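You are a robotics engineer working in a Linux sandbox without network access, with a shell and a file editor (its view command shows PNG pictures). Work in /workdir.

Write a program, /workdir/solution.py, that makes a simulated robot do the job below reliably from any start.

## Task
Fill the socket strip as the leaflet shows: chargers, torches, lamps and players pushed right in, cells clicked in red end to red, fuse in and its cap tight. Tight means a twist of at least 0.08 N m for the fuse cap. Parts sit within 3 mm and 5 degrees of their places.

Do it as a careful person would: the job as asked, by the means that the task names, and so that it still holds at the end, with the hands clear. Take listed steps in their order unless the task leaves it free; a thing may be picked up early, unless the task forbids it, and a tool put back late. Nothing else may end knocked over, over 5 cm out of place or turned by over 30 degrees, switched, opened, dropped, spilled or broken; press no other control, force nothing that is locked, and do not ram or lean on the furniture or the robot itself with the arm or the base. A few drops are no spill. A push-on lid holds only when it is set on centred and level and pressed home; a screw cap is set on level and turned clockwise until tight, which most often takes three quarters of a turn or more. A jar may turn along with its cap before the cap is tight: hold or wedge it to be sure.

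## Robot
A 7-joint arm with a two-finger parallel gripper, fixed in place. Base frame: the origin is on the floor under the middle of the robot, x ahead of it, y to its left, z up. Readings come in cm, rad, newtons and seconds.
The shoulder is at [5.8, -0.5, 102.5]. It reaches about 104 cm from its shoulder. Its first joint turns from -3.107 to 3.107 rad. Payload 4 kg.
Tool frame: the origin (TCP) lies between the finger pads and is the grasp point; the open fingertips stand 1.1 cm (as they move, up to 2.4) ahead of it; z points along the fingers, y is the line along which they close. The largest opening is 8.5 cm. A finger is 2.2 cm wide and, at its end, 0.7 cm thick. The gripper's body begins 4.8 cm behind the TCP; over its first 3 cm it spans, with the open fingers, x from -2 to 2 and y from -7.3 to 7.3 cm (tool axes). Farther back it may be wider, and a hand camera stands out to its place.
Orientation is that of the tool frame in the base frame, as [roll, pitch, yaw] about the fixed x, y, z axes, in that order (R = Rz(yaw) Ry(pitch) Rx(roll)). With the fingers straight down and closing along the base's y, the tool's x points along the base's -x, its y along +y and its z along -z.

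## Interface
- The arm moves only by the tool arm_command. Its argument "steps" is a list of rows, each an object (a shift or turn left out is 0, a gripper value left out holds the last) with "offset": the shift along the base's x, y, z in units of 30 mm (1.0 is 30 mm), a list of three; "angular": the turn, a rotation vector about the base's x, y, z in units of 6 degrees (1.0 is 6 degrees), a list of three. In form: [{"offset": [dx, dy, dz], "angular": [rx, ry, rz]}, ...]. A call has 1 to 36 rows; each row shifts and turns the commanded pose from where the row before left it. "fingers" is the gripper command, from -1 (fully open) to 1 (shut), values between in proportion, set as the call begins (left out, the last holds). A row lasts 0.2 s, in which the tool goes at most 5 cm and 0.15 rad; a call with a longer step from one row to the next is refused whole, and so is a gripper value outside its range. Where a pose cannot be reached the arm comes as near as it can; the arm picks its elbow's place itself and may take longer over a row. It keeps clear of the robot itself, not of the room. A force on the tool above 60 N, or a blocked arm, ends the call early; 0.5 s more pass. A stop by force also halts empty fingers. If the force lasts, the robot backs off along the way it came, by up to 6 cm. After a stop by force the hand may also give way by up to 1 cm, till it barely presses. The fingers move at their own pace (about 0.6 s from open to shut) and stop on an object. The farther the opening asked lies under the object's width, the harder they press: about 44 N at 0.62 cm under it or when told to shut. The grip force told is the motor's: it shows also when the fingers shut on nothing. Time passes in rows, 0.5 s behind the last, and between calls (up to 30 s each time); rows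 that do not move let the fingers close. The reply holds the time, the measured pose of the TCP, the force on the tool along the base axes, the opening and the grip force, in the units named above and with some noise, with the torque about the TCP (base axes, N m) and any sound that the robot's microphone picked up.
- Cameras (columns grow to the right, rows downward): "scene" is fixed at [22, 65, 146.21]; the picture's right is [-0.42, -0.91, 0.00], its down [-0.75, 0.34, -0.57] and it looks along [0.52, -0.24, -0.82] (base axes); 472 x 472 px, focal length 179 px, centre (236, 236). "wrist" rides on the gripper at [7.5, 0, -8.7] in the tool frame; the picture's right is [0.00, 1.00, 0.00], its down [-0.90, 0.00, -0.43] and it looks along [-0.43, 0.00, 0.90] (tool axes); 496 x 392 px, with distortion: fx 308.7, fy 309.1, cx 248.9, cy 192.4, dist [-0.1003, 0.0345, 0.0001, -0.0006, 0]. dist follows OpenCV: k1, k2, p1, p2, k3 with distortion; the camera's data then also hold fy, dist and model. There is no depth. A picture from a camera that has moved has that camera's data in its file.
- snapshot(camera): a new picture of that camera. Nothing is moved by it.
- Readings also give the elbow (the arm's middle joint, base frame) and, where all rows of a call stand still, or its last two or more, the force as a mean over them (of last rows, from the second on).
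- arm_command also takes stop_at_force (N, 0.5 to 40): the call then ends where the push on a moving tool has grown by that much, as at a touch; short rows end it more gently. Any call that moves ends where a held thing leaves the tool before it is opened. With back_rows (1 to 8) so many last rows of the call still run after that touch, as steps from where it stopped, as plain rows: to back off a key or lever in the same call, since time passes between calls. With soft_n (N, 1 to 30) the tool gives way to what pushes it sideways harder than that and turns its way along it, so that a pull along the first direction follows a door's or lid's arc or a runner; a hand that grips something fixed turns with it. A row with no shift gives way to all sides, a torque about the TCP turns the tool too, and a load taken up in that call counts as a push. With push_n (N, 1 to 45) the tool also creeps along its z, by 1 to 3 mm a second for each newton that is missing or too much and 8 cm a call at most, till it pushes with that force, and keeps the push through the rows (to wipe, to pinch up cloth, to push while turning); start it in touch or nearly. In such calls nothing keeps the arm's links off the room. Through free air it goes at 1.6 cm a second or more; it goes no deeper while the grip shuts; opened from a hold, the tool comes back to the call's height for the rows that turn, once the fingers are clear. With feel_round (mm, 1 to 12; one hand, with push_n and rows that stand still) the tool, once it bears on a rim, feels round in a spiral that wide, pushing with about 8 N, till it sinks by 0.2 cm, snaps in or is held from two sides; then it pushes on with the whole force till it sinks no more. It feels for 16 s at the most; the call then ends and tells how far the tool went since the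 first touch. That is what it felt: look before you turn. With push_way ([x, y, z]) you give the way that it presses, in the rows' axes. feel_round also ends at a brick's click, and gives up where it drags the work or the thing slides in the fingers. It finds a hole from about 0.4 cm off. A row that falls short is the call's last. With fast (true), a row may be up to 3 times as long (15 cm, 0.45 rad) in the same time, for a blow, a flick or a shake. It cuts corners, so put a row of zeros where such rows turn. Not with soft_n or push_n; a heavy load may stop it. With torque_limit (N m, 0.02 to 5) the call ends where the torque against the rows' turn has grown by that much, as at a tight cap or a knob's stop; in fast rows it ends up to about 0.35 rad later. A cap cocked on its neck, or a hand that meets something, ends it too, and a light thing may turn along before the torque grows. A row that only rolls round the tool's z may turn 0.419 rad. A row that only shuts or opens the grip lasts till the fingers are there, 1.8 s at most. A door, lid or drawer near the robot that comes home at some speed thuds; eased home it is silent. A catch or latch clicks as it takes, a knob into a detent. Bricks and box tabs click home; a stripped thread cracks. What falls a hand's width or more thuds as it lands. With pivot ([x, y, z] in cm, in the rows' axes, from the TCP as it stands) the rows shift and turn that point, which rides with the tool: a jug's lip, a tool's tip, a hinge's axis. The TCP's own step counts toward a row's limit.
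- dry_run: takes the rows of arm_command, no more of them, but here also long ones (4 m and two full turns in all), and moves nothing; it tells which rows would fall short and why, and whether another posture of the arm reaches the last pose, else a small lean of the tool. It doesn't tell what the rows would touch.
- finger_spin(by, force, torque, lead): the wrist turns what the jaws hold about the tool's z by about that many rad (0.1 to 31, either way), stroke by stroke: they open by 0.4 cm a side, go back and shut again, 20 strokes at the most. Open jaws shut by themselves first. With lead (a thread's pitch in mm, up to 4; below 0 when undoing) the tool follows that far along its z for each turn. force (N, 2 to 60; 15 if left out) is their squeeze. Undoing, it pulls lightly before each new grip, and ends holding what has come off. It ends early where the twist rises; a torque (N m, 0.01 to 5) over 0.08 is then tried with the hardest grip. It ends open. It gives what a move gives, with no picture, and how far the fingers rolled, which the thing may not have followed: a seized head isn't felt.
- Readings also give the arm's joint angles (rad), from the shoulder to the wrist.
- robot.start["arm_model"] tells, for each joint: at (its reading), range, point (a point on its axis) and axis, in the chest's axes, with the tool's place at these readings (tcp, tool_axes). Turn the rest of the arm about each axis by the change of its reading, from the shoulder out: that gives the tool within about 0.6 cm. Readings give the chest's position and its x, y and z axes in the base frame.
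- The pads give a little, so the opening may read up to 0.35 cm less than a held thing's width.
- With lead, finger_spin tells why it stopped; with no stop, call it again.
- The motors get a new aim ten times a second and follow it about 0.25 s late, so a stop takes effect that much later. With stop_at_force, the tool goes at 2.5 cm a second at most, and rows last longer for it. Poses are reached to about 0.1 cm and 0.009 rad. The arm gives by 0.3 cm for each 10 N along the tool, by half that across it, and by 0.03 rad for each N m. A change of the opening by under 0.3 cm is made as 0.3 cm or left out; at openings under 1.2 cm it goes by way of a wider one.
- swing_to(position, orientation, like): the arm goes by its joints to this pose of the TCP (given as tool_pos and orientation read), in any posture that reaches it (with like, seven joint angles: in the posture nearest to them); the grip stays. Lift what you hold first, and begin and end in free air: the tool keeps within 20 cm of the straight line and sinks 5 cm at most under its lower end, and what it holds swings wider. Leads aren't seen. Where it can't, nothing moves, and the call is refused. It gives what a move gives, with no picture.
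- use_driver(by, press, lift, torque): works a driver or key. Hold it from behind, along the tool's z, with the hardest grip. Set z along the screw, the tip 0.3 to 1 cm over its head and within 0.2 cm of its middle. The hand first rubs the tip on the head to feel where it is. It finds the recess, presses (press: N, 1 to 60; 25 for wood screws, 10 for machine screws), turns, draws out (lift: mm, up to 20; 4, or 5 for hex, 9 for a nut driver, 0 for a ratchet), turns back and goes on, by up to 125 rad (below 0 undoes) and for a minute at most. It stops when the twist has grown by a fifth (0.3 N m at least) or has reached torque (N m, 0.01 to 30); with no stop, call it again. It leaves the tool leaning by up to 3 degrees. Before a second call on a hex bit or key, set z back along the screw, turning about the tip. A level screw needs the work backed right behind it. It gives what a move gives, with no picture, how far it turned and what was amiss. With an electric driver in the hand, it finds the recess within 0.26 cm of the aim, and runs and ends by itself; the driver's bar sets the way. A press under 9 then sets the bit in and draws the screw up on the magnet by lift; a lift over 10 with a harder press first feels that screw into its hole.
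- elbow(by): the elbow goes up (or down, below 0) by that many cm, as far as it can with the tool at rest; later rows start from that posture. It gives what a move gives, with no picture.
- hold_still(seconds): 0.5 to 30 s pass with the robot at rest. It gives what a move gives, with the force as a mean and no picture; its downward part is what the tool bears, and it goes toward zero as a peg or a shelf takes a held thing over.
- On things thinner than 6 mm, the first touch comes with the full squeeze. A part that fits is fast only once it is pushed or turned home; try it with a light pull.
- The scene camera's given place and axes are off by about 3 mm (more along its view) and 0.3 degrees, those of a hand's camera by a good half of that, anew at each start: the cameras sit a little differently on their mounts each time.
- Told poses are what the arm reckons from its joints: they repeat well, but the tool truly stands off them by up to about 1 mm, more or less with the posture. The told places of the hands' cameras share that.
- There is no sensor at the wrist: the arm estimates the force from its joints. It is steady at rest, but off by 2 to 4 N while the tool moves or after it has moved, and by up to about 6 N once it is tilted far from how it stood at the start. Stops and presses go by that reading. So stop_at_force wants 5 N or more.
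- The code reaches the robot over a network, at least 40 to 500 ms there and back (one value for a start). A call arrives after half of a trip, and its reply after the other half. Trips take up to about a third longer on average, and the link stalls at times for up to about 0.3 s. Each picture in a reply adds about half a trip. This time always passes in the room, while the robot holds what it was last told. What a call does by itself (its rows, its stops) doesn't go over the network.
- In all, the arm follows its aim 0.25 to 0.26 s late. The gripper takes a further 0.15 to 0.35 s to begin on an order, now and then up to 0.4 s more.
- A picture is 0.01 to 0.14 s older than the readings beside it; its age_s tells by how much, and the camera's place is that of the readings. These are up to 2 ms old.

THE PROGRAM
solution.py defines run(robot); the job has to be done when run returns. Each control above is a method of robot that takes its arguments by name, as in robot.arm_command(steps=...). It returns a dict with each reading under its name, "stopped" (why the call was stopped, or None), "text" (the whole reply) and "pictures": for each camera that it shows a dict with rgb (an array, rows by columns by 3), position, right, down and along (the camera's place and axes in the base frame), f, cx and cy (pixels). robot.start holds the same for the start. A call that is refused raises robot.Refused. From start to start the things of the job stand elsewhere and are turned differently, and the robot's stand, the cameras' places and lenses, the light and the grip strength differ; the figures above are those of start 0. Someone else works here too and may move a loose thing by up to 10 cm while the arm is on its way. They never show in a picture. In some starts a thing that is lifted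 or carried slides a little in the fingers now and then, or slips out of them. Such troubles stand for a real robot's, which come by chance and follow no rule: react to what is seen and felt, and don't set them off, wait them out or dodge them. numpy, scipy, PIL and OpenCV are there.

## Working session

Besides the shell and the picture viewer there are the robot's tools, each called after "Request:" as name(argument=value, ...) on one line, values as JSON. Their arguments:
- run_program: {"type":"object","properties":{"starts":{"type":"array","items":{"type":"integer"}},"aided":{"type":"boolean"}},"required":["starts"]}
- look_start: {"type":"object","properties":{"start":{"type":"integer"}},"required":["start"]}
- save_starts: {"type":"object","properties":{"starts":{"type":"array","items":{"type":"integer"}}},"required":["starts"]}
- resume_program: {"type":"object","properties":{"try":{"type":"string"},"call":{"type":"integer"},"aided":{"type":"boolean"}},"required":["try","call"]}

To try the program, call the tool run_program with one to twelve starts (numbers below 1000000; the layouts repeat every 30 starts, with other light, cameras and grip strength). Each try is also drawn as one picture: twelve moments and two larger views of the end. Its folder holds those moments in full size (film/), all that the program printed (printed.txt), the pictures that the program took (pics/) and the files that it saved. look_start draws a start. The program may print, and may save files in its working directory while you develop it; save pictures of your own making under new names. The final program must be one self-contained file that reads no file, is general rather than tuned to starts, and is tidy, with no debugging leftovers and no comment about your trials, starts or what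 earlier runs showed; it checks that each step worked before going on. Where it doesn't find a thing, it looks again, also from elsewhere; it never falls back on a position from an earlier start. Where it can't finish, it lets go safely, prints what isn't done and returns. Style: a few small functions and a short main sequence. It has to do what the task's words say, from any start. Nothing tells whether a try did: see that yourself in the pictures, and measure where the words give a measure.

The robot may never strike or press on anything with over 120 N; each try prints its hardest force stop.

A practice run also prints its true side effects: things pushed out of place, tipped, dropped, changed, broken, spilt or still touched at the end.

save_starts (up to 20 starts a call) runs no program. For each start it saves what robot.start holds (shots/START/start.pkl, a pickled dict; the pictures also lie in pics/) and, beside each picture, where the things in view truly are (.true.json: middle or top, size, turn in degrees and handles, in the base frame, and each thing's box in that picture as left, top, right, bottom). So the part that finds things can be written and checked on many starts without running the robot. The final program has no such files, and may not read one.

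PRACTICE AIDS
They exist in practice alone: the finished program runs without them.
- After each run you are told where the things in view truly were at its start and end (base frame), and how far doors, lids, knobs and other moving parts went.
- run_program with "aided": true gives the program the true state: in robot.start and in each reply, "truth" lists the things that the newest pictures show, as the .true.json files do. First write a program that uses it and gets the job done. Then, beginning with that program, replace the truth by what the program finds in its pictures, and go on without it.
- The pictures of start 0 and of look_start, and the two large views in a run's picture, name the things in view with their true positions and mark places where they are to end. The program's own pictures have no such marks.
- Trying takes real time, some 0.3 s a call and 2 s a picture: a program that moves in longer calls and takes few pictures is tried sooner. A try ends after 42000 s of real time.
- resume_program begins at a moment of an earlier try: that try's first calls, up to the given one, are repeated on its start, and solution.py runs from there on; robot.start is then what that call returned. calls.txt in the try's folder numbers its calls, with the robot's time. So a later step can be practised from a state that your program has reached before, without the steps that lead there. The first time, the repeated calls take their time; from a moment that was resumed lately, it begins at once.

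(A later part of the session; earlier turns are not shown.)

```bash
cd /workdir && cat src/f_work.py; ls dev; cat dev/build.py dev/debug.py dev/resume.py dev/lib.py dev/x.py
```

```text
# ---------------------------------------------------------------- the work

class Part:
    """A part of the job: where it may end, best choice first, where it was last seen, and whether it is in."""

    def __init__(self, name, kind, goals):
        self.name, self.kind, self.goals = name, KINDS[kind], goals
        self.pose, self.done = None, False

    def off_goal(self):
        return np.linalg.norm(apply(self.pose, self.kind.shape.middle) - apply(self.goals[0], self.kind.shape.middle))


class Workcell:
    """The arm, its camera and the parts on the bench."""

    def __init__(self, robot, parts):
        self.robot, self.arm, self.parts, self.rng = robot, Arm(robot), parts, np.random.default_rng(0)
        self.camera_shift = pose((self.arm.told() @ CAMERA)[:3, 3] - robot.start["pictures"]["wrist"]["position"])
        self.mount, self.white = np.eye(4), None
        self.held = self.in_hand = self.held_width = None

    def ground(self, *without):
        heights = FURNITURE.copy()
        for part in self.parts:
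            if part.pose is not None and part is not self.held and part not in without:
                pile(heights, part.kind.shape, part.pose)
        return heights

    def obstacles(self, *without):
        unexplored = all(part.pose is None for part in self.parts)
        return np.maximum(np.maximum(self.ground(*without), KEEP_OUT), 9 * unexplored)

    def carried_points(self):
        if not self.held:
            return HAND
        return np.vstack([*hand_points(self.held_width), np.float32(apply(self.in_hand, self.held.kind.shape.surface(0.7)))])

    def travel(self, goal):
        """Takes the hand to the goal through free air."""
        first, second = route(self.arm, goal, self.carried_points(), self.obstacles())
        for target, go in ((first, self.arm.move), (second, self.arm.swing), (goal, self.arm.move)):
            if not np.allclose(target, self.arm.aim, atol=0.01) and not go(target):
                raise Setback(f"the arm was stopped on its way ({self.arm.reply['stopped']})")

    def look(self):
        view = View(self.robot.snapshot(camera="wrist")["pictures"]["wrist"])
        view.told = self.camera_shift @ view.told
        view.pose, view.tool = (inverse(self.arm.bench) @ view.told @ end for end in (self.mount, inverse(CAMERA)))
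        for shape in (fingers(round(self.arm.width, 1)), PALM):
            view.cover(shape, view.tool, 9 if self.white is None else 4)
        view.balance(strip_white(view) if self.white is None else self.white)
        return view

    def look_at(self, points, distance, wanted, other=None, without=()):
        self.travel(vantage(self.arm, points, distance, wanted, self.obstacles(), self.ground(*without), other))
        return self.look()

    def find_bench(self):
        """Looks down from high up where the scene camera suggests, and then to both sides, till the strip is found."""
        guess, _ = likely_bench(View(self.robot.start["pictures"]["scene"]), self.rng)
        for aside in (0, -30, 30, -60, 60, -90, 90):
            self.arm.bench = spun(Z, np.degrees(np.arctan2(-guess[0, 3], guess[1, 3])) + aside) @ pose([0, 60, TABLE_HEIGHT])
            with suppress(Setback):
                for height in (46, 38):
                    self.arm.swing(pose([0, -3, height]) @ spun(X, 180) @ inverse(CAMERA))
                    view = self.look()
                    view.pose = view.told
                    self.arm.bench, likeness = likely_bench(view, self.rng)
                    if likeness < 0.3:
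                        raise Setback("the strip is not in view")
                return self.calibrate([self.look()])
        raise Setback("the socket strip was not found")

    def calibrate(self, views):
        """Looks at the strip from several sides, to learn where it is and how the camera sits on the hand."""
        for x, yaw, pitch in ((-14, 90, 25), (-10, 170, -10), (8, 90, -10), (4, 10, -10)):
            views.append(self.look_at(np.array([[x, STRIP_Y, STRIP_TOP]]), 24, spun(Z, yaw) @ spun(Y, -pitch) @ DOWN))
        bench, mount, fit = calibrated(views, self.arm.bench, np.eye(4))
        if fit < 0.4:
            raise Setback("the strip does not look as it should")
        self.arm.bench, self.mount, self.white = bench, mount, np.median([strip_white(view) for view in views], axis=0)

    def survey(self):
        """Looks along the whole bench and finds all parts that are not in yet."""
        views = [self.look_at(np.array([[x, -8, 0]]), 37, spun(Z, 90) @ spun(Y, -pitch) @ DOWN)
                 for x, pitch in zip(np.linspace(-30, 33, 8), (30, 10) * 4)]
        wanted = sorted((part for part in self.parts if not part.done), key=lambda part: -part.kind.shape.radius)
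        for part in wanted:
            self.find(part, views)

    def find(self, part, views):
        likely = [*part.kind.seats] if part.pose is None else [part.pose, *part.kind.seats]
        score, at = locate(part.kind, likely, views, self.ground(part), self.rng)
        part.pose = part.kind.levelled(at) if score > FOUND else None
        return score

    def examine(self, part):
        """Takes two close looks at the part; if it is not there, searches the bench for it."""
        for _ in range(3):
            if part.pose is None:
                self.survey()
            if part.pose is not None:
                points, views = apply(part.pose, part.kind.shape.skin[0][::8]), []
                upright = spun(Z, np.degrees(np.arctan2(self.arm.aim[1, 0], self.arm.aim[0, 0]))) @ DOWN
                for roll in (20, -20):
                    views.append(self.look_at(points, 19, upright @ spun(X, roll), views[0] if views else None, [part]))
                before = points.mean(0)
                self.find(part, views)
                if part.pose is not None and np.linalg.norm(apply(part.pose, part.kind.shape.middle) - before) < 4:
                    return
        raise Setback("it was not found")

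    def pick(self, part, tool, width):
        way, shape = way_out(tool), part.kind.shape
        self.travel(hover(tool, way, HAND, self.obstacles()))
        view, ground = self.look(), self.ground(part)
        if agreement(shape, part.pose[None], [view], heights=ground)[0] < STILL_THERE:
            raise Setback("it has been moved")
        self.arm.grip(width + 2 * GAP)
        self.arm.lower(tool, 1.0)
        if np.linalg.norm((self.arm.tool - tool)[:3, 3]) > 0.3:
            raise Setback("the fingers met something on their way down")
        self.arm.grip(0)
        if not -0.5 < self.arm.width - width < 0.3:
            raise Setback(f"the fingers closed to {self.arm.width} cm, not {width} cm")
        self.held, self.in_hand, self.held_width = part, inverse(tool) @ part.pose, width
        self.lift()

    def lift(self):
        self.arm.move(hover(self.arm.aim, Z, self.carried_points(), self.obstacles()), 0.8)
        self.check_hold()

    def check_hold(self):
        if self.arm.width < max(self.held_width - 0.9, 0.2):
            raise Setback("it slipped out of the fingers")

    def let_go(self):
        """Opens the fingers a little, draws them off, and opens them wide."""
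        if self.held:
            self.held.pose = self.arm.tool @ self.in_hand
        self.arm.grip(min(self.arm.width + 2 * GAP + 0.2, OPEN))
        self.held = None
        self.arm.move(hover(self.arm.aim, way_out(self.arm.aim), HAND, self.obstacles()), 1.0)
        self.arm.grip(OPEN)

    def see_hold(self):
        """Measures how the part sits in the fingers."""
        view, shape = self.look(), self.held.kind.shape
        at, axes = view.tool @ self.in_hand, view.tool[:3, :3]
        starts = [at, *climb(shape, np.tile(at, (4, 1, 1)), [view], np.array([0.4, 0, 0.4, 0, 0.15, 0]), self.rng, axes)]
        play = leeway(np.array([0.15, 0.015, 0.15]), np.array([0.4, 3, 0.4]), axes)
        fits = np.array([refine(shape, start, [view], play, reaches=(7, 5, 3, 2)) for start in starts])
        scores = agreement(shape, fits, [view], 0.08) * [1.08, 1, 1, 1, 1]
        self.in_hand = inverse(view.tool) @ fits[scores.argmax()]
        return scores.max()

    def carry(self, place, final):
        """Brings the held part over the place; gives the tool's pose with the part there."""
        planner = Planner(self.arm, self.held.kind, self.obstacles())
        for _ in range(3):
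            tools, costs = planner.holds(place, inverse(self.in_hand)[None], [self.held_width], final)
            if costs.min() == np.inf:
                raise Setback("it cannot be put there as it is held")
            twin = self.held.kind.twins[costs.argmin()]
            over = hover(tools[costs.argmin(), 0], Z, self.carried_points(), planner.heights)
            self.travel(over)
            self.check_hold()
            self.see_hold()
            tool = place @ twin @ inverse(self.in_hand)
            if np.linalg.norm((tool - over)[:2, 3]) < 0.4 and swing_angle(tool, over) < 6:
                break
        self.arm.move(raised(tool, over[2, 3] - tool[2, 3]))
        return tool

    def short_of(self, tool):
        return self.arm.tool[2, 3] - tool[2, 3]

    def put(self, place, final):
        """Lowers the held part into its place, and clicks it in if that is its goal."""
        part, tool = self.held, self.carry(place, final)
        self.arm.heard = ""
        self.arm.lower(tool, 2.6)
        if final and part.kind.push:
            if "snap" not in self.arm.heard:
                self.arm.press(part.kind.push, 4)
            if "snap" not in self.arm.heard:
                raise Setback("it did not click in")
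        else:
            if self.short_of(tool) > 0.5:
                self.arm.press(8, 3)
            if self.short_of(tool) > 0.5:
                raise Setback("it did not go down into its place")
        if final and part.kind is KINDS["cap"]:
            self.screw_on()
        self.let_go()

    def screw_on(self):
        """Turns the cap clockwise, stroke by stroke, till two strokes running end at the torque."""
        axis, start, turned, stops = pose([HOLDER_X, STRIP_Y, 0]), self.arm.aim, 0.0, 0
        while stops < 2:
            if turned > 4 * 360:
                raise Setback("it does not get tight")
            steps = np.linspace(0, 15 * STROKE, 16)[1:]
            stroke = pose(np.outer(turned + steps, -Z * PITCH / 360)) @ axis @ spun(Z, -steps) @ inverse(axis) @ start
            stops = 0 if self.arm.follow(stroke, torque_limit=TORQUE) else stops + 1
            gone = swing_angle(self.arm.tool, start)
            turned += gone
            if stops < 2:
                self.arm.grip(self.held_width + 2 * GAP)
                self.arm.follow(raised(axis @ spun(Z, np.linspace(-gone, 0, 14)) @ inverse(axis) @ start, -turned * PITCH / 360))
                self.arm.grip(0)

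    def fit(self, part):
        """Brings one part to its goal, by way of other places if need be, and starts over after a setback."""
        for attempt in range(8):
            try:
                self.examine(part)
                planner = Planner(self.arm, part.kind, self.obstacles(part))
                tool, width, place = planner.first_move(part.pose, part.goals[0], lambda n: 0 * self.rng.random(n))
                self.pick(part, tool, width)
                final = np.allclose(place, part.goals[0])
                self.put(place, final)
                if final:
                    part.pose, part.done = part.goals[0], True
                    return
            except Setback as setback:
                print(f"{part.name}: {setback}")
                self.let_go()


FOUND, STILL_THERE, PITCH, TORQUE = 0.35, 0.3, 0.15, 0.35


def leaflet():
    """The parts, step by step."""
    sockets = {colour: pose([x, STRIP_Y, STRIP_TOP]) for colour, x in zip(CHARGER_ORDER, SOCKET_X)}
    ports = {colour: sockets[host] @ pose([x, 0, CHARGER_TOP]) for host in PORTS for colour, x in zip(PORTS[host], PORT_X)}
    bays = [sockets[host] @ pose([0, y, BAY_FLOOR + 0.72]) @ ON_X for host in ("teal", "purple") for y in BAY_Y]
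    return [[Part("fuse", "fuse", [pose([HOLDER_X, STRIP_Y, 3.15])])],
            [Part("fuse cap", "cap", [pose([HOLDER_X, STRIP_Y, 4.3])])],
            [Part(f"{colour} charger", colour, [sockets[colour]]) for colour in CHARGER_ORDER],
            [Part("cell", "cell", bays[i:] + bays[:i]) for i in range(4)],
            [Part(name, name.split()[0], [ports[name.split()[0]]]) for name in ("blue player", "green lamp", "red torch")],
            [Part(name, name.split()[0], [ports[name.split()[0]]]) for name in ("orange lamp", "pink player", "yellow torch")]]


def run(robot):
    steps = leaflet()
    cell = Workcell(robot, [part for step in steps for part in step])
    cell.find_bench()
    cell.survey()
    for step in steps:
        for part in step:
            cell.fit(part)
ba0.py
build.py
cal5.npy
cal7.pkl
cams0.pkl
cams1.pkl
cams2.pkl
cams3.pkl
cams4.pkl
cams5.pkl
cams6.pkl
cams7.pkl
cams8.pkl
cams9.pkl
col0.py
col1.py
cols.pkl
debug.py
dimfit.py
e1.py
e2.py
e3.py
e4.py
e5.py
e6.py
e7.py
e8.py
exp_survey.py
fit1.py
fit2.py
fit3.py
hist.py
lib.py
meas.py
mk.sh
mont.py
t1.py
t2.py
t3.py
t4.py
x.py
x0.py
x1.py
import glob,sys
s=''.join(open(f).read() for f in sorted(glob.glob('/workdir/src/*.py')))
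for extra in sys.argv[1:]: s+=open(f'/workdir/dev/{extra}.py').read()
open('/workdir/solution.py','w').write(s); compile(s,'solution.py','exec'); print(len(s.splitlines()),'lines')


# ================= development logging (not part of the final program)
import pickle, time, traceback
np.set_printoptions(precision=2, suppress=True, linewidth=200)
LOG = open("log.txt", "w"); META = []; TRUTH = {}; STATE = {}
_print = print
def log(*a):
    c = STATE.get("cell"); t = c.arm.reply.get("time_s", 0) if c else 0
    _print("%4.0f" % t, *a, file=LOG); LOG.flush()
def print(*a):
    log("PRINT", *a); _print(*a)
def tw(e): return np.concatenate([e[:3, 3], np.degrees(turn_vector(e[:3, :3]))])
def describe(at):
    return "%s lean %.0f slant %.0f yaw %.0f" % (at[:3, 3], angle(at[:3, 2], -Z), 90 - angle(at[:3, 1], Z), np.degrees(np.arctan2(at[1, 0], at[0, 0])))
def true_err(c, part, at):
    if at is None: return ""
    mid = apply(at, part.kind.shape.middle); key = {"cell": "rechargeable", "fuse cap": "fuse cap"}.get(part.name, part.name.split()[0])
    T = [t for t in TRUTH.get("last") or [] if (t["name"] == "fuse" if part.name == "fuse" else t["name"].startswith(key))]
    s = "at %s tilt %.0f" % (mid, angle(at[:3, 2], Z))
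    if not T: return s
    t = min(T, key=lambda t: np.linalg.norm(apply(inverse(c.arm.bench), t["centre"]) - mid))
    return s + " err %s true tilt %d" % (mid - apply(inverse(c.arm.bench), t["centre"]), t["tilt"])
class Spy:
    def __init__(s, robot): s.robot, s.start, s.Refused, s.n = robot, robot.start, robot.Refused, 0
    def __getattr__(s, name):
        def call(**kw):
            r = getattr(s.robot, name)(**kw); s.n += 1
            if r.get("truth") is not None:
                TRUTH["last"] = r["truth"] + [t for t in TRUTH.get("last") or [] if t["name"] not in [u["name"] for u in r["truth"]]]
            known = ('stopped','text','time_s','tool_pos','orientation','ft_force','ft_torque','width','finger_force','joint angles','elbow','pictures','truth','chest position','chest axes',"joints allow a turn about the tool's z of",'mean force')
            more = {k: v for k, v in r.items() if k not in known and 'stopped' not in k}
            if name != "snapshot" and (r["stopped"] or more or "push_n" in kw or "torque_limit" in kw):
                log("      #%d" % s.n, name, "z %.2f" % (r["tool_pos"][2] - STATE["cell"].arm.bench[2, 3]), "F", r["ft_force"], "Tz", r["ft_torque"][2], "w", r["width"], (r["stopped"] or "")[:70], str(more or "")[:230])
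            return r
        return call
def wrap(cls, name, after=None, before=None):
    if not hasattr(cls, name): return
    old = getattr(cls, name)
    def new(self, *a, **k):
        memo = before(self, *a, **k) if before else None; t = time.process_time()
        r = old(self, *a, **k); STATE["cpu"] = time.process_time() - t
        if after: after(self, r, memo, *a, **k)
        return r
    setattr(cls, name, new)
def saw(c, v, memo, *a):
    META.append(dict(call=c.robot.n, pose=v.pose, tool=v.tool, told=v.told, width=c.arm.width, white=c.white, bench=c.arm.bench, mount=c.mount, truth=TRUTH.get("last"),
                     parts=[(p.name, p.pose, p.done) for p in c.parts], shift=c.camera_shift, held=c.held and c.held.name, in_hand=c.in_hand)); v.number = len(META) - 1
    pickle.dump(META, open("meta.pkl", "wb"))
wrap(Workcell, "__init__", lambda c, r, m, *a: STATE.update(cell=c))
wrap(Workcell, "look", saw)
wrap(Workcell, "calibrate", lambda c, r, m, *a: log("bench", tw(c.arm.bench), "mount", tw(c.mount), "white", c.white))
wrap(Workcell, "find", lambda c, r, m, part, views: log("  find", part.name, "%.2f" % r, true_err(c, part, part.pose), "views", [v.number for v in views][-2:]))
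wrap(Workcell, "fit", None, lambda c, part: log("== FIT", part.name, "#%d" % c.robot.n))
wrap(Workcell, "see_hold", lambda c, r, m: log("  hold %.2f" % r, "moved", np.concatenate([apply(c.in_hand, c.held.kind.shape.middle) - apply(m, c.held.kind.shape.middle), tw(c.in_hand @ inverse(m))[3:]]), "w", c.arm.width, true_err(c, c.held, META[-1]["tool"] @ c.in_hand), "view", len(META) - 1), lambda c: c.in_hand)
wrap(Planner, "first_move", lambda p, r, m, at, goal, *a: log("  plan", describe(r[0]), "w", r[1], "-> goal" if np.allclose(r[2], goal) else "-> %s" % tw(r[2]), "%.1fs" % STATE["cpu"]))
wrap(Workcell, "carry", lambda c, r, m, *a: log("  put", describe(r)))
_run = run
def run(robot):
    try: _run(Spy(robot))
    except Exception: log(traceback.format_exc()); raise
    log("END cpu %.0f" % time.process_time())
def restored(robot, run_dir, view):
    m = pickle.load(open("/workdir/runs/%s/meta.pkl" % run_dir, "rb"))[view]; steps = leaflet()
    start = dict(robot.start); s0 = pickle.load(open("/workdir/shots/1/start.pkl", "rb"))
    spy = Spy(robot); spy.start = {**s0, **start, "pictures": s0["pictures"]}
    c = Workcell(spy, [p for s in steps for p in s]); c.arm.bench, c.mount, c.white = m["bench"], m["mount"], m["white"]
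    c.camera_shift = m.get("shift", pose(-(s0["pictures"]["wrist"]["position"] - (pose(s0["tool_pos"], Rotation.from_euler("xyz", s0["orientation"]).as_matrix()) @ CAMERA)[:3, 3])))
    for p, (n, at, done) in zip(c.parts, m["parts"]):
        p.pose, p.done = at, done
        if n == m["held"] and not done and not c.held: c.held, c.in_hand, c.held_width = p, m["in_hand"], round(m["width"], 1)
    return c, steps
def say(c, tag=""):
    r = c.arm.reply; _print(tag, c.arm.tool[:3, 3], "F", r["ft_force"], "T", r["ft_torque"], "w", r["width"], r.get("heard", ""), (r["stopped"] or "")[:60])
import sys,glob,pickle,time,json
sys.path.insert(0,'/workdir/dev')
for f in sorted(glob.glob('/workdir/src/*.py')): exec(compile(open(f).read(),f,'exec'))
from mont import mont
np.set_printoptions(precision=2,suppress=True,linewidth=170)
def true_bench(i):
    T=json.load(open(f'/workdir/shots/{i%30}/pics/000_scene.true.json'))
    return T
def bench_of(things):
    ref={'pink':-3.6,'blue':-8.6,'orange':-18.6,'green':-28.6}
    for t in things:
        c=t['name'].split()[0]
        if c in ref and t['tilt']==0: return pose(t['centre'][:2]+[73])@spun(Z,t['yaw'])@pose([-ref[c],8.5,0])
def true_bench(i): return bench_of(json.load(open(f'/workdir/shots/{i%30}/pics/000_scene.true.json'))['things'])
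def start_offset(i):
    s=pickle.load(open(f'/workdir/shots/{i}/start.pkl','rb'))
    tool=pose(s['tool_pos'],Rotation.from_euler('xyz',s['orientation']).as_matrix())
    return s['pictures']['wrist']['position']-(tool@CAMERA)[:3,3]
def load7(i):
    P=pickle.load(open(f'/workdir/runs/007_start{i}/pics.pkl','rb')); off=start_offset(i); V=[]
    for p in P:
        v=View(p['pic']); v.pose=v.told=pose(-off)@v.told; v.cover(fingers(8.5),v.told@inverse(CAMERA),6); V.append(v)
    return P,V
def tw(e): return np.concatenate([e[:3,3],np.degrees(turn_vector(e[:3,:3]))])
def draw(view,items,scale=2,centre=None,half=60):
    im=np.uint8(view.rgb.clip(0,255)); x0=y0=0
    if centre is not None:
        c=view.project(np.array(centre,float)); x0,y0=int(c[0])-half,int(c[1])-half
        im=cv2.warpAffine(im,np.float32([[1,0,-x0],[0,1,-y0]]),(2*half,2*half))
    im=cv2.resize(im,None,fx=scale,fy=scale,interpolation=cv2.INTER_CUBIC)
    for shape,at in items:
        if at is None: continue
        pts=shape.outline(apply(inverse(at),view.pose[:3,3]))[0]
        for p in (view.project(apply(at,pts))-[x0,y0]+.5)*scale-.5:
            if abs(p).max()<5000: cv2.circle(im,(int(p[0]*8),int(p[1]*8)),6,(0,255,0),-1,cv2.LINE_AA,3)
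    return im
def truth_of(P):
    T={}
    for p in P[:5]:
        B=pose(p['o']+[0,0,73],p['B'])
        for t in p['truth']:
            n=t['name']; k='cell' if 'rechargeable' in n else 'cap' if 'cap' in n else n.split()[0]
            c=apply(inverse(B),t['centre']); L=T.setdefault(k,[])
            L[:]=[x for x in L if k=='cell' and np.linalg.norm(x[0]-c)>1]+[(c,t['tilt'],(t['yaw']-np.degrees(np.arctan2(B[1,0],B[0,0]))+180)%360-180)]
    return T
def cal7(i):
    P,V=load7(i); b,m,white=pickle.load(open('/workdir/dev/cal7.pkl','rb'))[i]
    for v in V:
        v.cover(Shape(WRIST.solids[0]),v.told@inverse(CAMERA),6); v.balance(white); v.pose=inverse(b)@v.told@m
    return P,V
def run(robot):
    c, steps = restored(robot, "017_start1", 22); a = c.arm; say(c, "start")
    axis, start = pose([HOLDER_X, STRIP_Y, 0]), a.aim
    c.look(); _print(true_err(c, c.held, a.tool @ c.in_hand))
    for k in range(1, 7):
        a.move(axis @ spun(Z, -15 * k) @ inverse(axis) @ start); say(c, k); c.look(); _print(true_err(c, c.held, a.tool @ c.in_hand))
    a.grip(2.9); say(c); c.look(); _print(true_err(c, c.held, a.tool @ c.in_hand))
    a.grip(3.4); say(c); c.look(); _print(true_err(c, c.held, a.tool @ c.in_hand))cat: dev/resume.py: No such file or directory
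```

```bash
cd /workdir && ls runs/017_start1 | head -30; grep -v "stops so far" runs/017_start1/log.txt | cut -c1-170 | head -90; cat dev/hist.py dev/mont.py
```

```text
calls.txt
film
film.png
log.txt
meta.pkl
pics
printed.txt
solution.py
  32 bench [ 51.73  34.59  72.94  -0.    -0.   -44.98] mount [ 0.21 -0.26  0.15  0.1   0.06  0.13] white [174.12 157.9  140.09]
  63   find teal charger 0.66 at [20.74 -0.01  3.84] tilt 0 err [-0.02  0.02 -0.12] true tilt 0 views [13, 14]
  63   find purple charger 0.78 at [-10.39   0.02   3.86] tilt 1 err [ 0.03  0.1  -0.1 ] true tilt 0 views [13, 14]
  63   find black charger 0.66 at [-0.02  0.03  3.65] tilt 1 err [-0.06  0.12 -0.12] true tilt 0 views [13, 14]
  63   find white charger 0.72 at [-20.71   0.01   3.71] tilt 1 err [ 0.03  0.09 -0.06] true tilt 0 views [13, 14]
  63   find grey charger 0.69 at [10.46 -0.14  3.72] tilt 4 err [ 0.02 -0.12 -0.05] true tilt 0 views [13, 14]
  63   find green lamp 0.60 at [-28.62  -8.5    4.74] tilt 0 err [ 0.05  0.06 -0.02] true tilt 0 views [13, 14]
  63   find orange lamp 0.58 at [-18.63  -8.49   4.74] tilt 0 err [-0.01  0.08 -0.02] true tilt 0 views [13, 14]
  63   find red torch 0.41 at [-13.65  -8.47   4.13] tilt 0 err [ 0.03  0.09 -0.03] true tilt 0 views [13, 14]
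  63   find yellow torch 0.59 at [-27.06 -12.24   1.74] tilt 100 err [-0.08  0.42  0.87] true tilt 85 views [13, 14]
  63   find blue player 0.62 at [-8.61 -8.5   3.96] tilt 0 err [ 0.04 -0.   -0.01] true tilt 0 views [13, 14]
  63   find pink player 0.60 at [-3.61 -8.49  3.98] tilt 0 err [0.03 0.08 0.01] true tilt 0 views [13, 14]
  63   find cell 0.81 at [17.89 -6.39  1.87] tilt 90 err [ 0.03  0.06 -0.09] true tilt 8 views [13, 14]
  63   find cell 0.80 at [17.89 -6.39  1.87] tilt 90 err [ 0.03  0.06 -0.09] true tilt 8 views [13, 14]
  63   find cell 0.80 at [17.89 -6.39  1.87] tilt 90 err [ 0.03  0.06 -0.09] true tilt 8 views [13, 14]
  63   find cell 0.80 at [17.89 -6.39  1.87] tilt 90 err [ 0.03  0.06 -0.09] true tilt 8 views [13, 14]
  63   find fuse cap 0.61 at [ 34.74 -13.67   1.12] tilt 5 err [-0.02  0.07 -0.04] true tilt 0 views [13, 14]
  63   find fuse 0.70 at [24.36 -8.53  2.06] tilt 0 err [-0.    0.05 -0.1 ] true tilt 0 views [13, 14]
  63 == FIT fuse #29
  90   find fuse 0.69 at [24.37 -8.54  2.09] tilt 0 err [ 0.    0.04 -0.07] true tilt 0 views [15, 16]
  90   plan [24.36 -8.54  5.04] lean 0 slant -0 yaw 60 w 0.6 -> goal 0.3s
 109   hold 0.59 moved [-0.   -0.   -0.01  0.01  1.88 -0.  ] w 0.64 at [-22.33   9.5    7.35] tilt 2 err [ 0.03  0.03 -0.01] true tilt 1 view 18
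 111   put [-22.36   9.6    7.33] lean 2 slant 0 yaw 105
 120 == FIT fuse cap #48
 132   find fuse cap 0.69 at [ 34.73 -13.68   1.14] tilt 4 err [-0.03  0.07 -0.02] true tilt 0 views [19, 20]
 132   plan [ 34.65 -13.56   3.05] lean 4 slant 4 yaw 30 w 2.6 -> goal 0.3s
 154   hold 0.63 moved [-0.07 -0.   -0.02 -0.01 -0.48 -0.  ] w 2.65 at [-22.27   9.47   8.41] tilt 0 err [ 0.1   0.01 -0.15] true tilt 1 view 22
 156   put [-22.37   9.53   7.28] lean 0 slant -0 yaw 150
 160       #67 arm_command z 7.57 F [1.3, -0.5, 3.0] Tz 0.0 w 2.65  
 164       #68 arm_command z 7.29 F [0.3, -0.1, -0.5] Tz 0.03 w 3.32  {'heard': 'thud, thud'}
 166       #69 arm_command z 7.33 F [-0.7, 0.9, -1.0] Tz 0.05 w 3.32  {'heard': 'thud'}
 171       #71 arm_command z 7.35 F [0.8, -0.3, -0.5] Tz 0.15 w 0.64  
 184       #75 arm_command z 7.34 F [-0.1, 1.2, -1.9] Tz 0.03 w 0.64  
 195       #79 arm_command z 7.37 F [3.9, -0.2, -0.7] Tz -0.08 w 0.64  
 206       #83 arm_command z 7.37 F [4.0, -1.1, -1.8] Tz 0.07 w 0.64  
 217       #87 arm_command z 7.34 F [4.8, -0.6, 0.5] Tz 0.08 w 0.6  
 229       #91 arm_command z 7.36 F [3.3, -1.5, -1.2] Tz -0.01 w 0.6  
 240       #95 arm_command z 7.35 F [4.6, -1.2, 1.8] Tz 0.09 w 0.6  
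 252       #99 arm_command z 7.33 F [4.4, 0.3, -0.6] Tz 0.04 w 0.6  
 263       #103 arm_command z 7.37 F [6.0, -0.5, -0.3] Tz 0.0 w 0.6  
 274       #107 arm_command z 7.37 F [4.2, -0.3, -1.0] Tz 0.06 w 0.6  
 286       #111 arm_command z 7.36 F [7.6, 0.6, -0.3] Tz -0.01 w 0.6  
 297       #115 arm_command z 7.36 F [7.0, 2.4, -0.8] Tz 0.02 w 0.6  
 308       #119 arm_command z 7.37 F [6.8, -1.2, -0.4] Tz -0.01 w 0.6  
 320       #123 arm_command z 7.39 F [6.4, -1.2, -1.9] Tz 0.03 w 0.6  
 332       #127 arm_command z 7.36 F [6.2, 0.2, -0.4] Tz 0.19 w 0.6  
 344 PRINT fuse cap: it does not get tight
 357   find fuse cap 0.47 at [-9.9   5.07  2.4 ] tilt 94 err [ 3.8  49.56 69.43] true tilt 90 views [23, 24]
 368   find fuse cap 0.55 at [-22.6    9.33   4.33] tilt 23 err [-8.91 53.82 71.36] true tilt 90 views [25, 26]
 381   find fuse cap 0.43 at [-9.19  5.06  2.53] tilt 94 err [ 4.5  49.55 69.57] true tilt 90 views [27, 28]
 381 PRINT fuse cap: it was not found
 400   find fuse cap 0.46 at [-11.53   3.06   7.25] tilt 117 err [ 2.16 47.55 74.28] true tilt 90 views [29, 30]
 413   find fuse cap 0.44 at [-3.66  0.16  6.85] tilt 90 err [10.03 44.66 73.89] true tilt 90 views [31, 32]
 424   find fuse cap 0.49 at [-1.55  1.02  7.72] tilt 102 err [12.15 45.51 74.75] true tilt 90 views [33, 34]
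 424   plan [-3.64  1.1   9.01] lean 42 slant -0 yaw 178 w 2.6 -> [ 34.8  -11.2    0.01   0.     0.     0.  ] 10.6s
 443 PRINT fuse cap: it has been moved
 456   find fuse cap 0.50 at [-1.53  0.91  7.69] tilt 102 err [12.17 45.4  74.72] true tilt 90 views [36, 37]
 456   plan [-3.62  1.    8.99] lean 42 slant -0 yaw 178 w 2.6 -> [ 34.8  -11.2    0.01   0.     0.     0.  ] 9.9s
 474 PRINT fuse cap: it has been moved
 487   find fuse cap 0.50 at [-1.5   0.9   7.71] tilt 102 err [12.19 45.39 74.75] true tilt 90 views [39, 40]
 487   plan [-3.59  1.    9.01] lean 42 slant -0 yaw 177 w 2.6 -> [ 34.8  -11.2    0.01   0.     0.     0.  ] 10.0s
 505 PRINT fuse cap: it has been moved
 518   find fuse cap 0.52 at [-1.48  0.86  7.69] tilt 102 err [12.21 45.36 74.73] true tilt 90 views [42, 43]
 518   plan [-3.57  0.96  9.  ] lean 42 slant -0 yaw 177 w 2.6 -> [ 34.8  -11.2    0.01   0.     0.     0.  ] 11.3s
 537 PRINT fuse cap: it has been moved
 550   find fuse cap 0.52 at [-1.46  0.85  7.7 ] tilt 102 err [12.24 45.34 74.74] true tilt 90 views [45, 46]
 550   plan [-3.54  0.94  9.01] lean 42 slant -0 yaw 178 w 2.6 -> [ 34.8  -11.2    0.01   0.     0.     0.  ] 11.4s
 570 PRINT fuse cap: it has been moved
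 583   find fuse cap 0.48 at [-1.44  0.83  7.69] tilt 101 err [12.26 45.32 74.73] true tilt 90 views [48, 49]
 583   plan [-3.52  0.91  9.01] lean 41 slant -0 yaw 178 w 2.6 -> [ 34.8  -11.2    0.01   0.     0.     0.  ] 11.4s
 602 PRINT fuse cap: it has been moved
 607 == FIT black charger #227
 622   find black charger 0.72 at [-0.    0.    3.62] tilt 1 err [-0.05  0.09 -0.15] true tilt 0 views [51, 52]
 622   plan [0.02 0.01 5.9 ] lean 1 slant 0 yaw 0 w 4.8 -> goal 0.2s
 651   hold 0.52 moved [ 0.06  0.02 -0.05  0.38  0.84  0.16] w 4.8 at [-13.38   9.46   8.68] tilt 1 err [-0.06 -0.   -0.08] true tilt 0 view 54
 652   put [-13.45   9.53   6.88] lean 1 slant 0 yaw 0
 652       #248 arm_command z 8.81 F [0.4, -0.3, -0.9] Tz -0.28 w 4.8 stopped in row 9: the force on the tool changed by as much as was aske 
 655       #249 arm_command z 6.85 F [-1.7, -3.9, 1.2] Tz 0.11 w 4.8 stopped in row 3: it sank and bears again, or is held from two sides;  {'the tool went since the firs
 665 == FIT teal charger #252
 675   find teal charger 0.72 at [20.79 -0.02  3.84] tilt 1 err [ 0.03  0.01 -0.12] true tilt 0 views [55, 56]
 675   plan [20.78 -0.04  5.99] lean 1 slant -1 yaw -0 w 5.2 -> goal 0.2s
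 688       #264 arm_command z 9.52 F [0.4, 1.0, -2.2] Tz -0.1 w 4.07 stopped in row 5: the held thing left the tool; the commanded pose is  
 690 PRINT teal charger: it slipped out of the fingers
 704   find teal charger 0.65 at [20.87  0.02  3.9 ] tilt 1 err [ 0.03 -0.03 -0.06] true tilt 0 views [58, 59]
 714   find teal charger 0.71 at [20.83  0.03  3.85] tilt 0 err [-0.   -0.02 -0.11] true tilt 0 views [60, 61]
 714   plan [20.82  0.02  6.01] lean 0 slant -0 yaw -2 w 5.2 -> goal 0.0s
 735   hold 0.67 moved [-0.05  0.01  0.03 -0.03 -0.12 -0.08] w 5.19 at [-5.28  9.51  8.78] tilt 0 err [-0.02  0.05 -0.19] true tilt 0 view 63
 736   put [-5.18  9.51  7.04] lean 0 slant -0 yaw -0
 736       #289 arm_command z 8.25 F [1.2, 0.7, -1.0] Tz -0.09 w 5.19 stopped in row 13: the force on the tool changed by as much as was ask 
 740       #290 arm_command z 6.95 F [-1.1, -1.2, -0.2] Tz 0.06 w 5.19 stopped in row 3: it sank and bears again, or is held from two sides;  {'the tool went since the fi
import pickle,sys,numpy as np
np.set_printoptions(precision=1,suppress=True)
M=pickle.load(open(sys.argv[1]+'/meta.pkl','rb')); B=np.linalg.inv(M[-1]['bench']); last={}
for i,m in enumerate(M):
    for t in m['truth'] or []:
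        if sys.argv[2] in t['name']:
            c=(B@[*t['centre'],1])[:3]
            if t['name'] not in last or np.abs(c-last[t['name']]).max()>.15: print('view',i,'call',m['call'],t['name'],c,t['tilt'],t['yaw'],'tool',m['tool'][:3,3])
            last[t['name']]=c
import cv2,numpy as np,pickle,sys
def mont(ims,cols,path,scale=1):
    ims=[cv2.resize(i,None,fx=scale,fy=scale,interpolation=cv2.INTER_CUBIC) for i in ims]
    h=max(i.shape[0] for i in ims); w=max(i.shape[1] for i in ims)
    ims=[np.pad(i,((0,h-i.shape[0]),(0,w-i.shape[1]),(0,0))) for i in ims]
    while len(ims)%cols: ims.append(np.zeros_like(ims[0]))
    cv2.imwrite(path,np.vstack([np.hstack(ims[i:i+cols]) for i in range(0,len(ims),cols)])[...,::-1])
if __name__=='__main__':
    P=pickle.load(open(sys.argv[1]+'/pics.pkl','rb')); idx=eval(sys.argv[2]); 
    ims=[]
    for i in idx:
        im=np.ascontiguousarray(P[i]['pic']['rgb']); cv2.putText(im,str(i),(3,14),0,.5,(0,255,0)); ims.append(im)
    mont(ims,int(sys.argv[3]),sys.argv[5] if len(sys.argv)>5 else 'pics/a.png',float(sys.argv[4]))
```

View /workdir/start0/pics/000_scene.png

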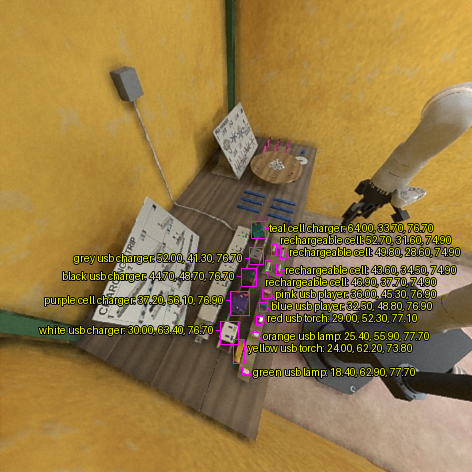

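```bash
cd /workdir && grep -v "stops so far" runs/017_start1/log.txt | cut -c1-150 | sed -n '91,400p' | grep -v "  find \|no free way" | head -120; cat runs/017_start1/calls.txt | sed -n '1,5p;830,850p'
```

```text
 752 == FIT white charger #293
 761   plan [-20.7   -0.03   5.98] lean 0 slant 0 yaw 180 w 4.8 -> goal 0.1s
 789   hold 0.57 moved [ 0.06  0.01  0.03 -0.02  0.21  0.21] w 4.8 at [2.9  9.47 8.56] tilt 0 err [-0.05  0.02 -0.1 ] true tilt 0 view 67
 791   put [3.03 9.49 6.96] lean 0 slant -0 yaw -180
 791       #313 arm_command z 8.08 F [2.3, -0.5, -0.2] Tz -0.03 w 4.8 stopped in row 15: the force on the tool changed by as much as was ask 
 795       #314 arm_command z 6.97 F [0.6, 0.2, -1.1] Tz -0.06 w 4.8 stopped in row 3: it sank and bears again, or is held from two sides;  {'the tool
 805 == FIT purple charger #317
 813   plan [-10.4   -0.03   6.32] lean 1 slant -0 yaw 0 w 5.2 -> goal 0.2s
 843   hold 0.64 moved [-0.06  0.    0.07 -0.09  0.88  0.04] w 5.19 at [11.08  9.53  8.75] tilt 1 err [-0.    0.   -0.21] true tilt 1 view 71
 844   put [11.27  9.5   7.42] lean 1 slant -0 yaw 0
 844       #336 arm_command z 8.63 F [0.4, 1.6, 0.8] Tz 0.02 w 5.19 stopped in row 13: the force on the tool changed by as much as was ask 
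 848       #337 arm_command z 7.29 F [-3.8, 0.3, 2.1] Tz 0.03 w 5.19 stopped in row 3: it sank and bears again, or is held from two sides;  {'the tool
 858 == FIT grey charger #340
 870   plan [10.29 -0.03  5.94] lean 11 slant 2 yaw -0 w 4.8 -> goal 0.1s
 892   hold 0.61 moved [-0.    0.01 -0.04  0.52 -0.82  0.11] w 4.8 at [19.39  9.54  8.64] tilt 1 err [ 0.04 -0.06 -0.02] true tilt 1 view 75
 894   put [19.15  9.53  6.87] lean 11 slant 1 yaw 0
 894       #360 arm_command z 8.14 F [1.8, -1.1, -1.1] Tz -0.07 w 4.8 stopped in row 12: the force on the tool changed by as much as was ask 
 898       #361 arm_command z 6.89 F [-1.4, -2.1, 0.9] Tz 0.14 w 4.8 stopped in row 3: it sank and bears again, or is held from two sides;  {'the tool
 907 == FIT cell #364
 920 PRINT cell: there is no way to take it
 935 PRINT cell: there is no way to take it
 949 PRINT cell: there is no way to take it
 963 PRINT cell: there is no way to take it
 976 PRINT cell: there is no way to take it
 989 PRINT cell: there is no way to take it
1004 PRINT cell: there is no way to take it
1017 PRINT cell: there is no way to take it
1022 == FIT cell #422
1030 PRINT cell: there is no way to take it
1044 PRINT cell: there is no way to take it
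1057 PRINT cell: there is no way to take it
1071 PRINT cell: there is no way to take it
1084 PRINT cell: there is no way to take it
1097 PRINT cell: there is no way to take it
1110 PRINT cell: there is no way to take it
1123 PRINT cell: there is no way to take it
1128 == FIT cell #478
1140 PRINT cell: there is no way to take it
1154 PRINT cell: there is no way to take it
1185 PRINT cell: there is no way to take it
1199 PRINT cell: there is no way to take it
1213 PRINT cell: there is no way to take it
1227 PRINT cell: there is no way to take it
1240 PRINT cell: there is no way to take it
1253 PRINT cell: there is no way to take it
1259 == FIT cell #544
1293 PRINT cell: there is no way to take it
1309 PRINT cell: there is no way to take it
1328 PRINT cell: there is no way to take it
1367 PRINT cell: there is no way to take it
1383 PRINT cell: there is no way to take it
1400 PRINT cell: there is no way to take it
1443 PRINT cell: there is no way to take it
1459 PRINT cell: there is no way to take it
1464 == FIT blue player #654
1476   plan [-8.65 -8.51  6.26] lean 0 slant -0 yaw -180 w 2.5 -> goal 0.4s
1508   hold 0.70 moved [-0.01  0.01  0.   -0.03  1.94  0.03] w 2.48 at [ 1.55  9.51 12.64] tilt 2 err [ 0.02  0.05 -0.12] true tilt 0 view 159
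1510   put [ 1.66  9.5  12.  ] lean 2 slant -0 yaw 0
1510       #676 arm_command z 13.01 F [0.5, -0.1, 0.2] Tz 0.14 w 2.48 stopped in row 16: the force on the tool changed by as much as was ask 
1514       #677 arm_command z 12.24 F [-0.8, -1.5, 0.9] Tz 0.11 w 2.48 stopped in row 3: it sank and bears again, or is held from two sides;  {'the to
1528 == FIT green lamp #680
1561   plan [-29.41  -9.78   6.58] lean 10 slant 0 yaw -137 w 1.2 -> goal 0.4s
1585 PRINT green lamp: the fingers closed to 0.0 cm, not 1.2 cm
1627 PRINT green lamp: the arm was stopped on its way (the arm was blocked (hand on something outside); the commanded pose is now the measured one)
1646   plan [-33.82 -14.1    2.76] lean 40 slant 2 yaw -105 w 1.8 -> goal 0.2s
1666   plan [-33.74 -13.79   2.89] lean 2 slant -2 yaw 77 w 1.8 -> [  36.82   -9.18    0.6   100.84   41.77 -100.84] 1.0s
1686   plan [-33.77 -13.8    2.86] lean 2 slant -2 yaw 77 w 1.8 -> [  36.82   -9.18    0.6   100.84   41.77 -100.84] 1.0s
1707   plan [-33.76 -13.8    2.87] lean 2 slant -2 yaw 77 w 1.8 -> [  36.82   -9.18    0.6   100.84   41.77 -100.84] 0.9s
1728   plan [-33.79 -13.8    2.86] lean 1 slant -1 yaw 77 w 1.8 -> [  36.82   -9.18    0.6   100.84   41.77 -100.84] 0.9s
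1734 == FIT red torch #767
1747   plan [-13.57  -8.49   6.37] lean 0 slant 0 yaw 180 w 2.1 -> goal 0.4s
1775   hold 0.44 moved [0.16 0.01 0.01 0.03 1.   0.02] w 2.04 at [-15.01   9.5   12.8 ] tilt 1 err [-0.06 -0.03 -0.07] true tilt 0 view 178
1777   put [-14.71   9.49  12.04] lean 1 slant 0 yaw -180
1795 == FIT orange lamp #793
1807   plan [-18.71  -8.78   6.33] lean 10 slant -0 yaw 90 w 1.2 -> goal 0.2s
1833   hold 0.48 moved [ 0.02 -0.   -0.   -0.23  0.87 -0.01] w 1.2 at [20.78  9.52 13.48] tilt 1 err [ 0.01  0.07 -0.18] true tilt 0 view 182
1835   put [20.78  9.26 12.03] lean 9 slant -0 yaw 90
1860 == FIT pink player #818
1875   plan [-3.15 -8.52  6.29] lean 20 slant 0 yaw 1 w 2.5 -> goal 0.2s
1904   hold 0.73 moved [-0.02  0.01 -0.04 -0.07 -1.61  0.06] w 2.48 at [17.97  9.55 15.7 ] tilt 2 err [-0.04  0.03  0.04] true tilt 0 view 186
1905   put [17.55  9.5  11.89] lean 18 slant -0 yaw -180
1928 PRINT pink player: it did not click in
1979 PRINT pink player: there is no way to take it
2000   plan [24.69  4.97  2.27] lean 20 slant 1 yaw -75 w 6.5 -> [-34.1    9.05   0.61  69.28  69.28 -69.28] 1.4s
2035   hold 0.53 moved [ 0.12  0.01 -0.09  0.4  -2.   -0.46] w 6.52 at [-33.92   7.     2.65] tilt 91 err [ 0.12  0.   -0.01] true tilt 91 view 194
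2037   put [-34.13   7.02   2.21] lean 18 slant 1 yaw -0
2056   plan [-34.1    4.48   2.32] lean 60 slant -1 yaw 89 w 2.5 -> goal 0.4s
2069   plan [-34.11   4.47   2.28] lean 60 slant -1 yaw 88 w 2.5 -> goal 0.4s
2083   plan [-34.14   4.47   2.28] lean 60 slant -1 yaw 88 w 2.5 -> goal 0.3s
2094   plan [-34.15   4.51   2.28] lean 60 slant -1 yaw 89 w 2.5 -> goal 0.4s
2108   plan [-34.17   4.53   2.3 ] lean 60 slant -0 yaw 89 w 2.5 -> goal 0.3s
2113 == FIT yellow torch #923
2120   plan [-27.32 -13.31   2.28] lean 8 slant -6 yaw -104 w 6.9 -> [  36.39  -12.79    1.05 -100.84   41.77  100.84] 1.8s
2146 PRINT yellow torch: the arm was stopped on its way (the held thing left the tool; the commanded pose is now the measured one)
2170   plan [-22.93  -0.61   5.59] lean 16 slant -15 yaw -91 w 2.0 -> [  36.79   -4.61    1.05  100.84   41.77 -100.84] 1.7s
2200   hold 0.50 moved [-0.06 -0.    0.11 -0.01  1.25 -0.33] w 2.24 at [35.18 -6.21  2.97] tilt 91 err [-0.07 -0.03 -0.19] true tilt 90 view 213
2202   put [35.21 -6.19  3.04] lean 1 slant -0 yaw 45
2220   plan [33.   -9.25  2.68] lean 60 slant -5 yaw 40 w 2.1 -> [-18.61  -8.5    1.9    0.     0.     0.  ] 0.3s
2246 PRINT yellow torch: the arm was stopped on its way (the held thing left the tool; the commanded pose is now the measured one)
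2275   plan [ 29.38 -14.58   3.47] lean 50 slant -9 yaw 125 w 2.0 -> [-3.61 -8.5   1.9   0.    0.    0.  ] 1.8s
2310   hold 0.45 moved [-0.02  0.   -0.   -0.05 -1.14  0.06] w 2.04 at [-3.6  -8.49  6.62] tilt 1 err [ 0.32  0.08 -0.14] true tilt 2 view 222
2312   put [-1.51 -8.5   5.86] lean 49 slant -0 yaw 0
2342   plan [-2.69 -8.59  6.17] lean 10 slant 0 yaw 0 w 2.1 -> goal 0.1s
2365   hold 0.35 moved [ 0.04 -0.   -0.1  -0.03  2.17 -0.  ] w 2.04 at [ 4.43  9.5  12.92] tilt 2 err [ 0.14 -0.03 -0.04] true tilt 0 view 226
2367   put [ 5.27  9.5  11.77] lean 12 slant -0 yaw -0
2383 END cpu 221
1 7.9 s swing_to
2 8.3 s snapshot
3 12.7 s swing_to
4 13.1 s snapshot
5 15.6 s snapshot
830 1882.5 s snapshot
831 1884.4 s arm_command
832 1888.2 s arm_command
833 1889.7 s arm_command
834 1891.4 s arm_command
835 1893.3 s arm_command
836 1902.5 s swing_to
837 1903.6 s arm_command
838 1904.1 s snapshot
839 1905.4 s arm_command
840 1910.4 s arm_command
841 1928.1 s arm_command
842 1930.5 s arm_command
843 1932.6 s arm_command
844 1934.5 s arm_command
845 1935.8 s arm_command
846 1937.6 s swing_to
847 1938.0 s snapshot
848 1952.3 s swing_to
849 1953.7 s arm_command
850 1954.2 s snapshot
```

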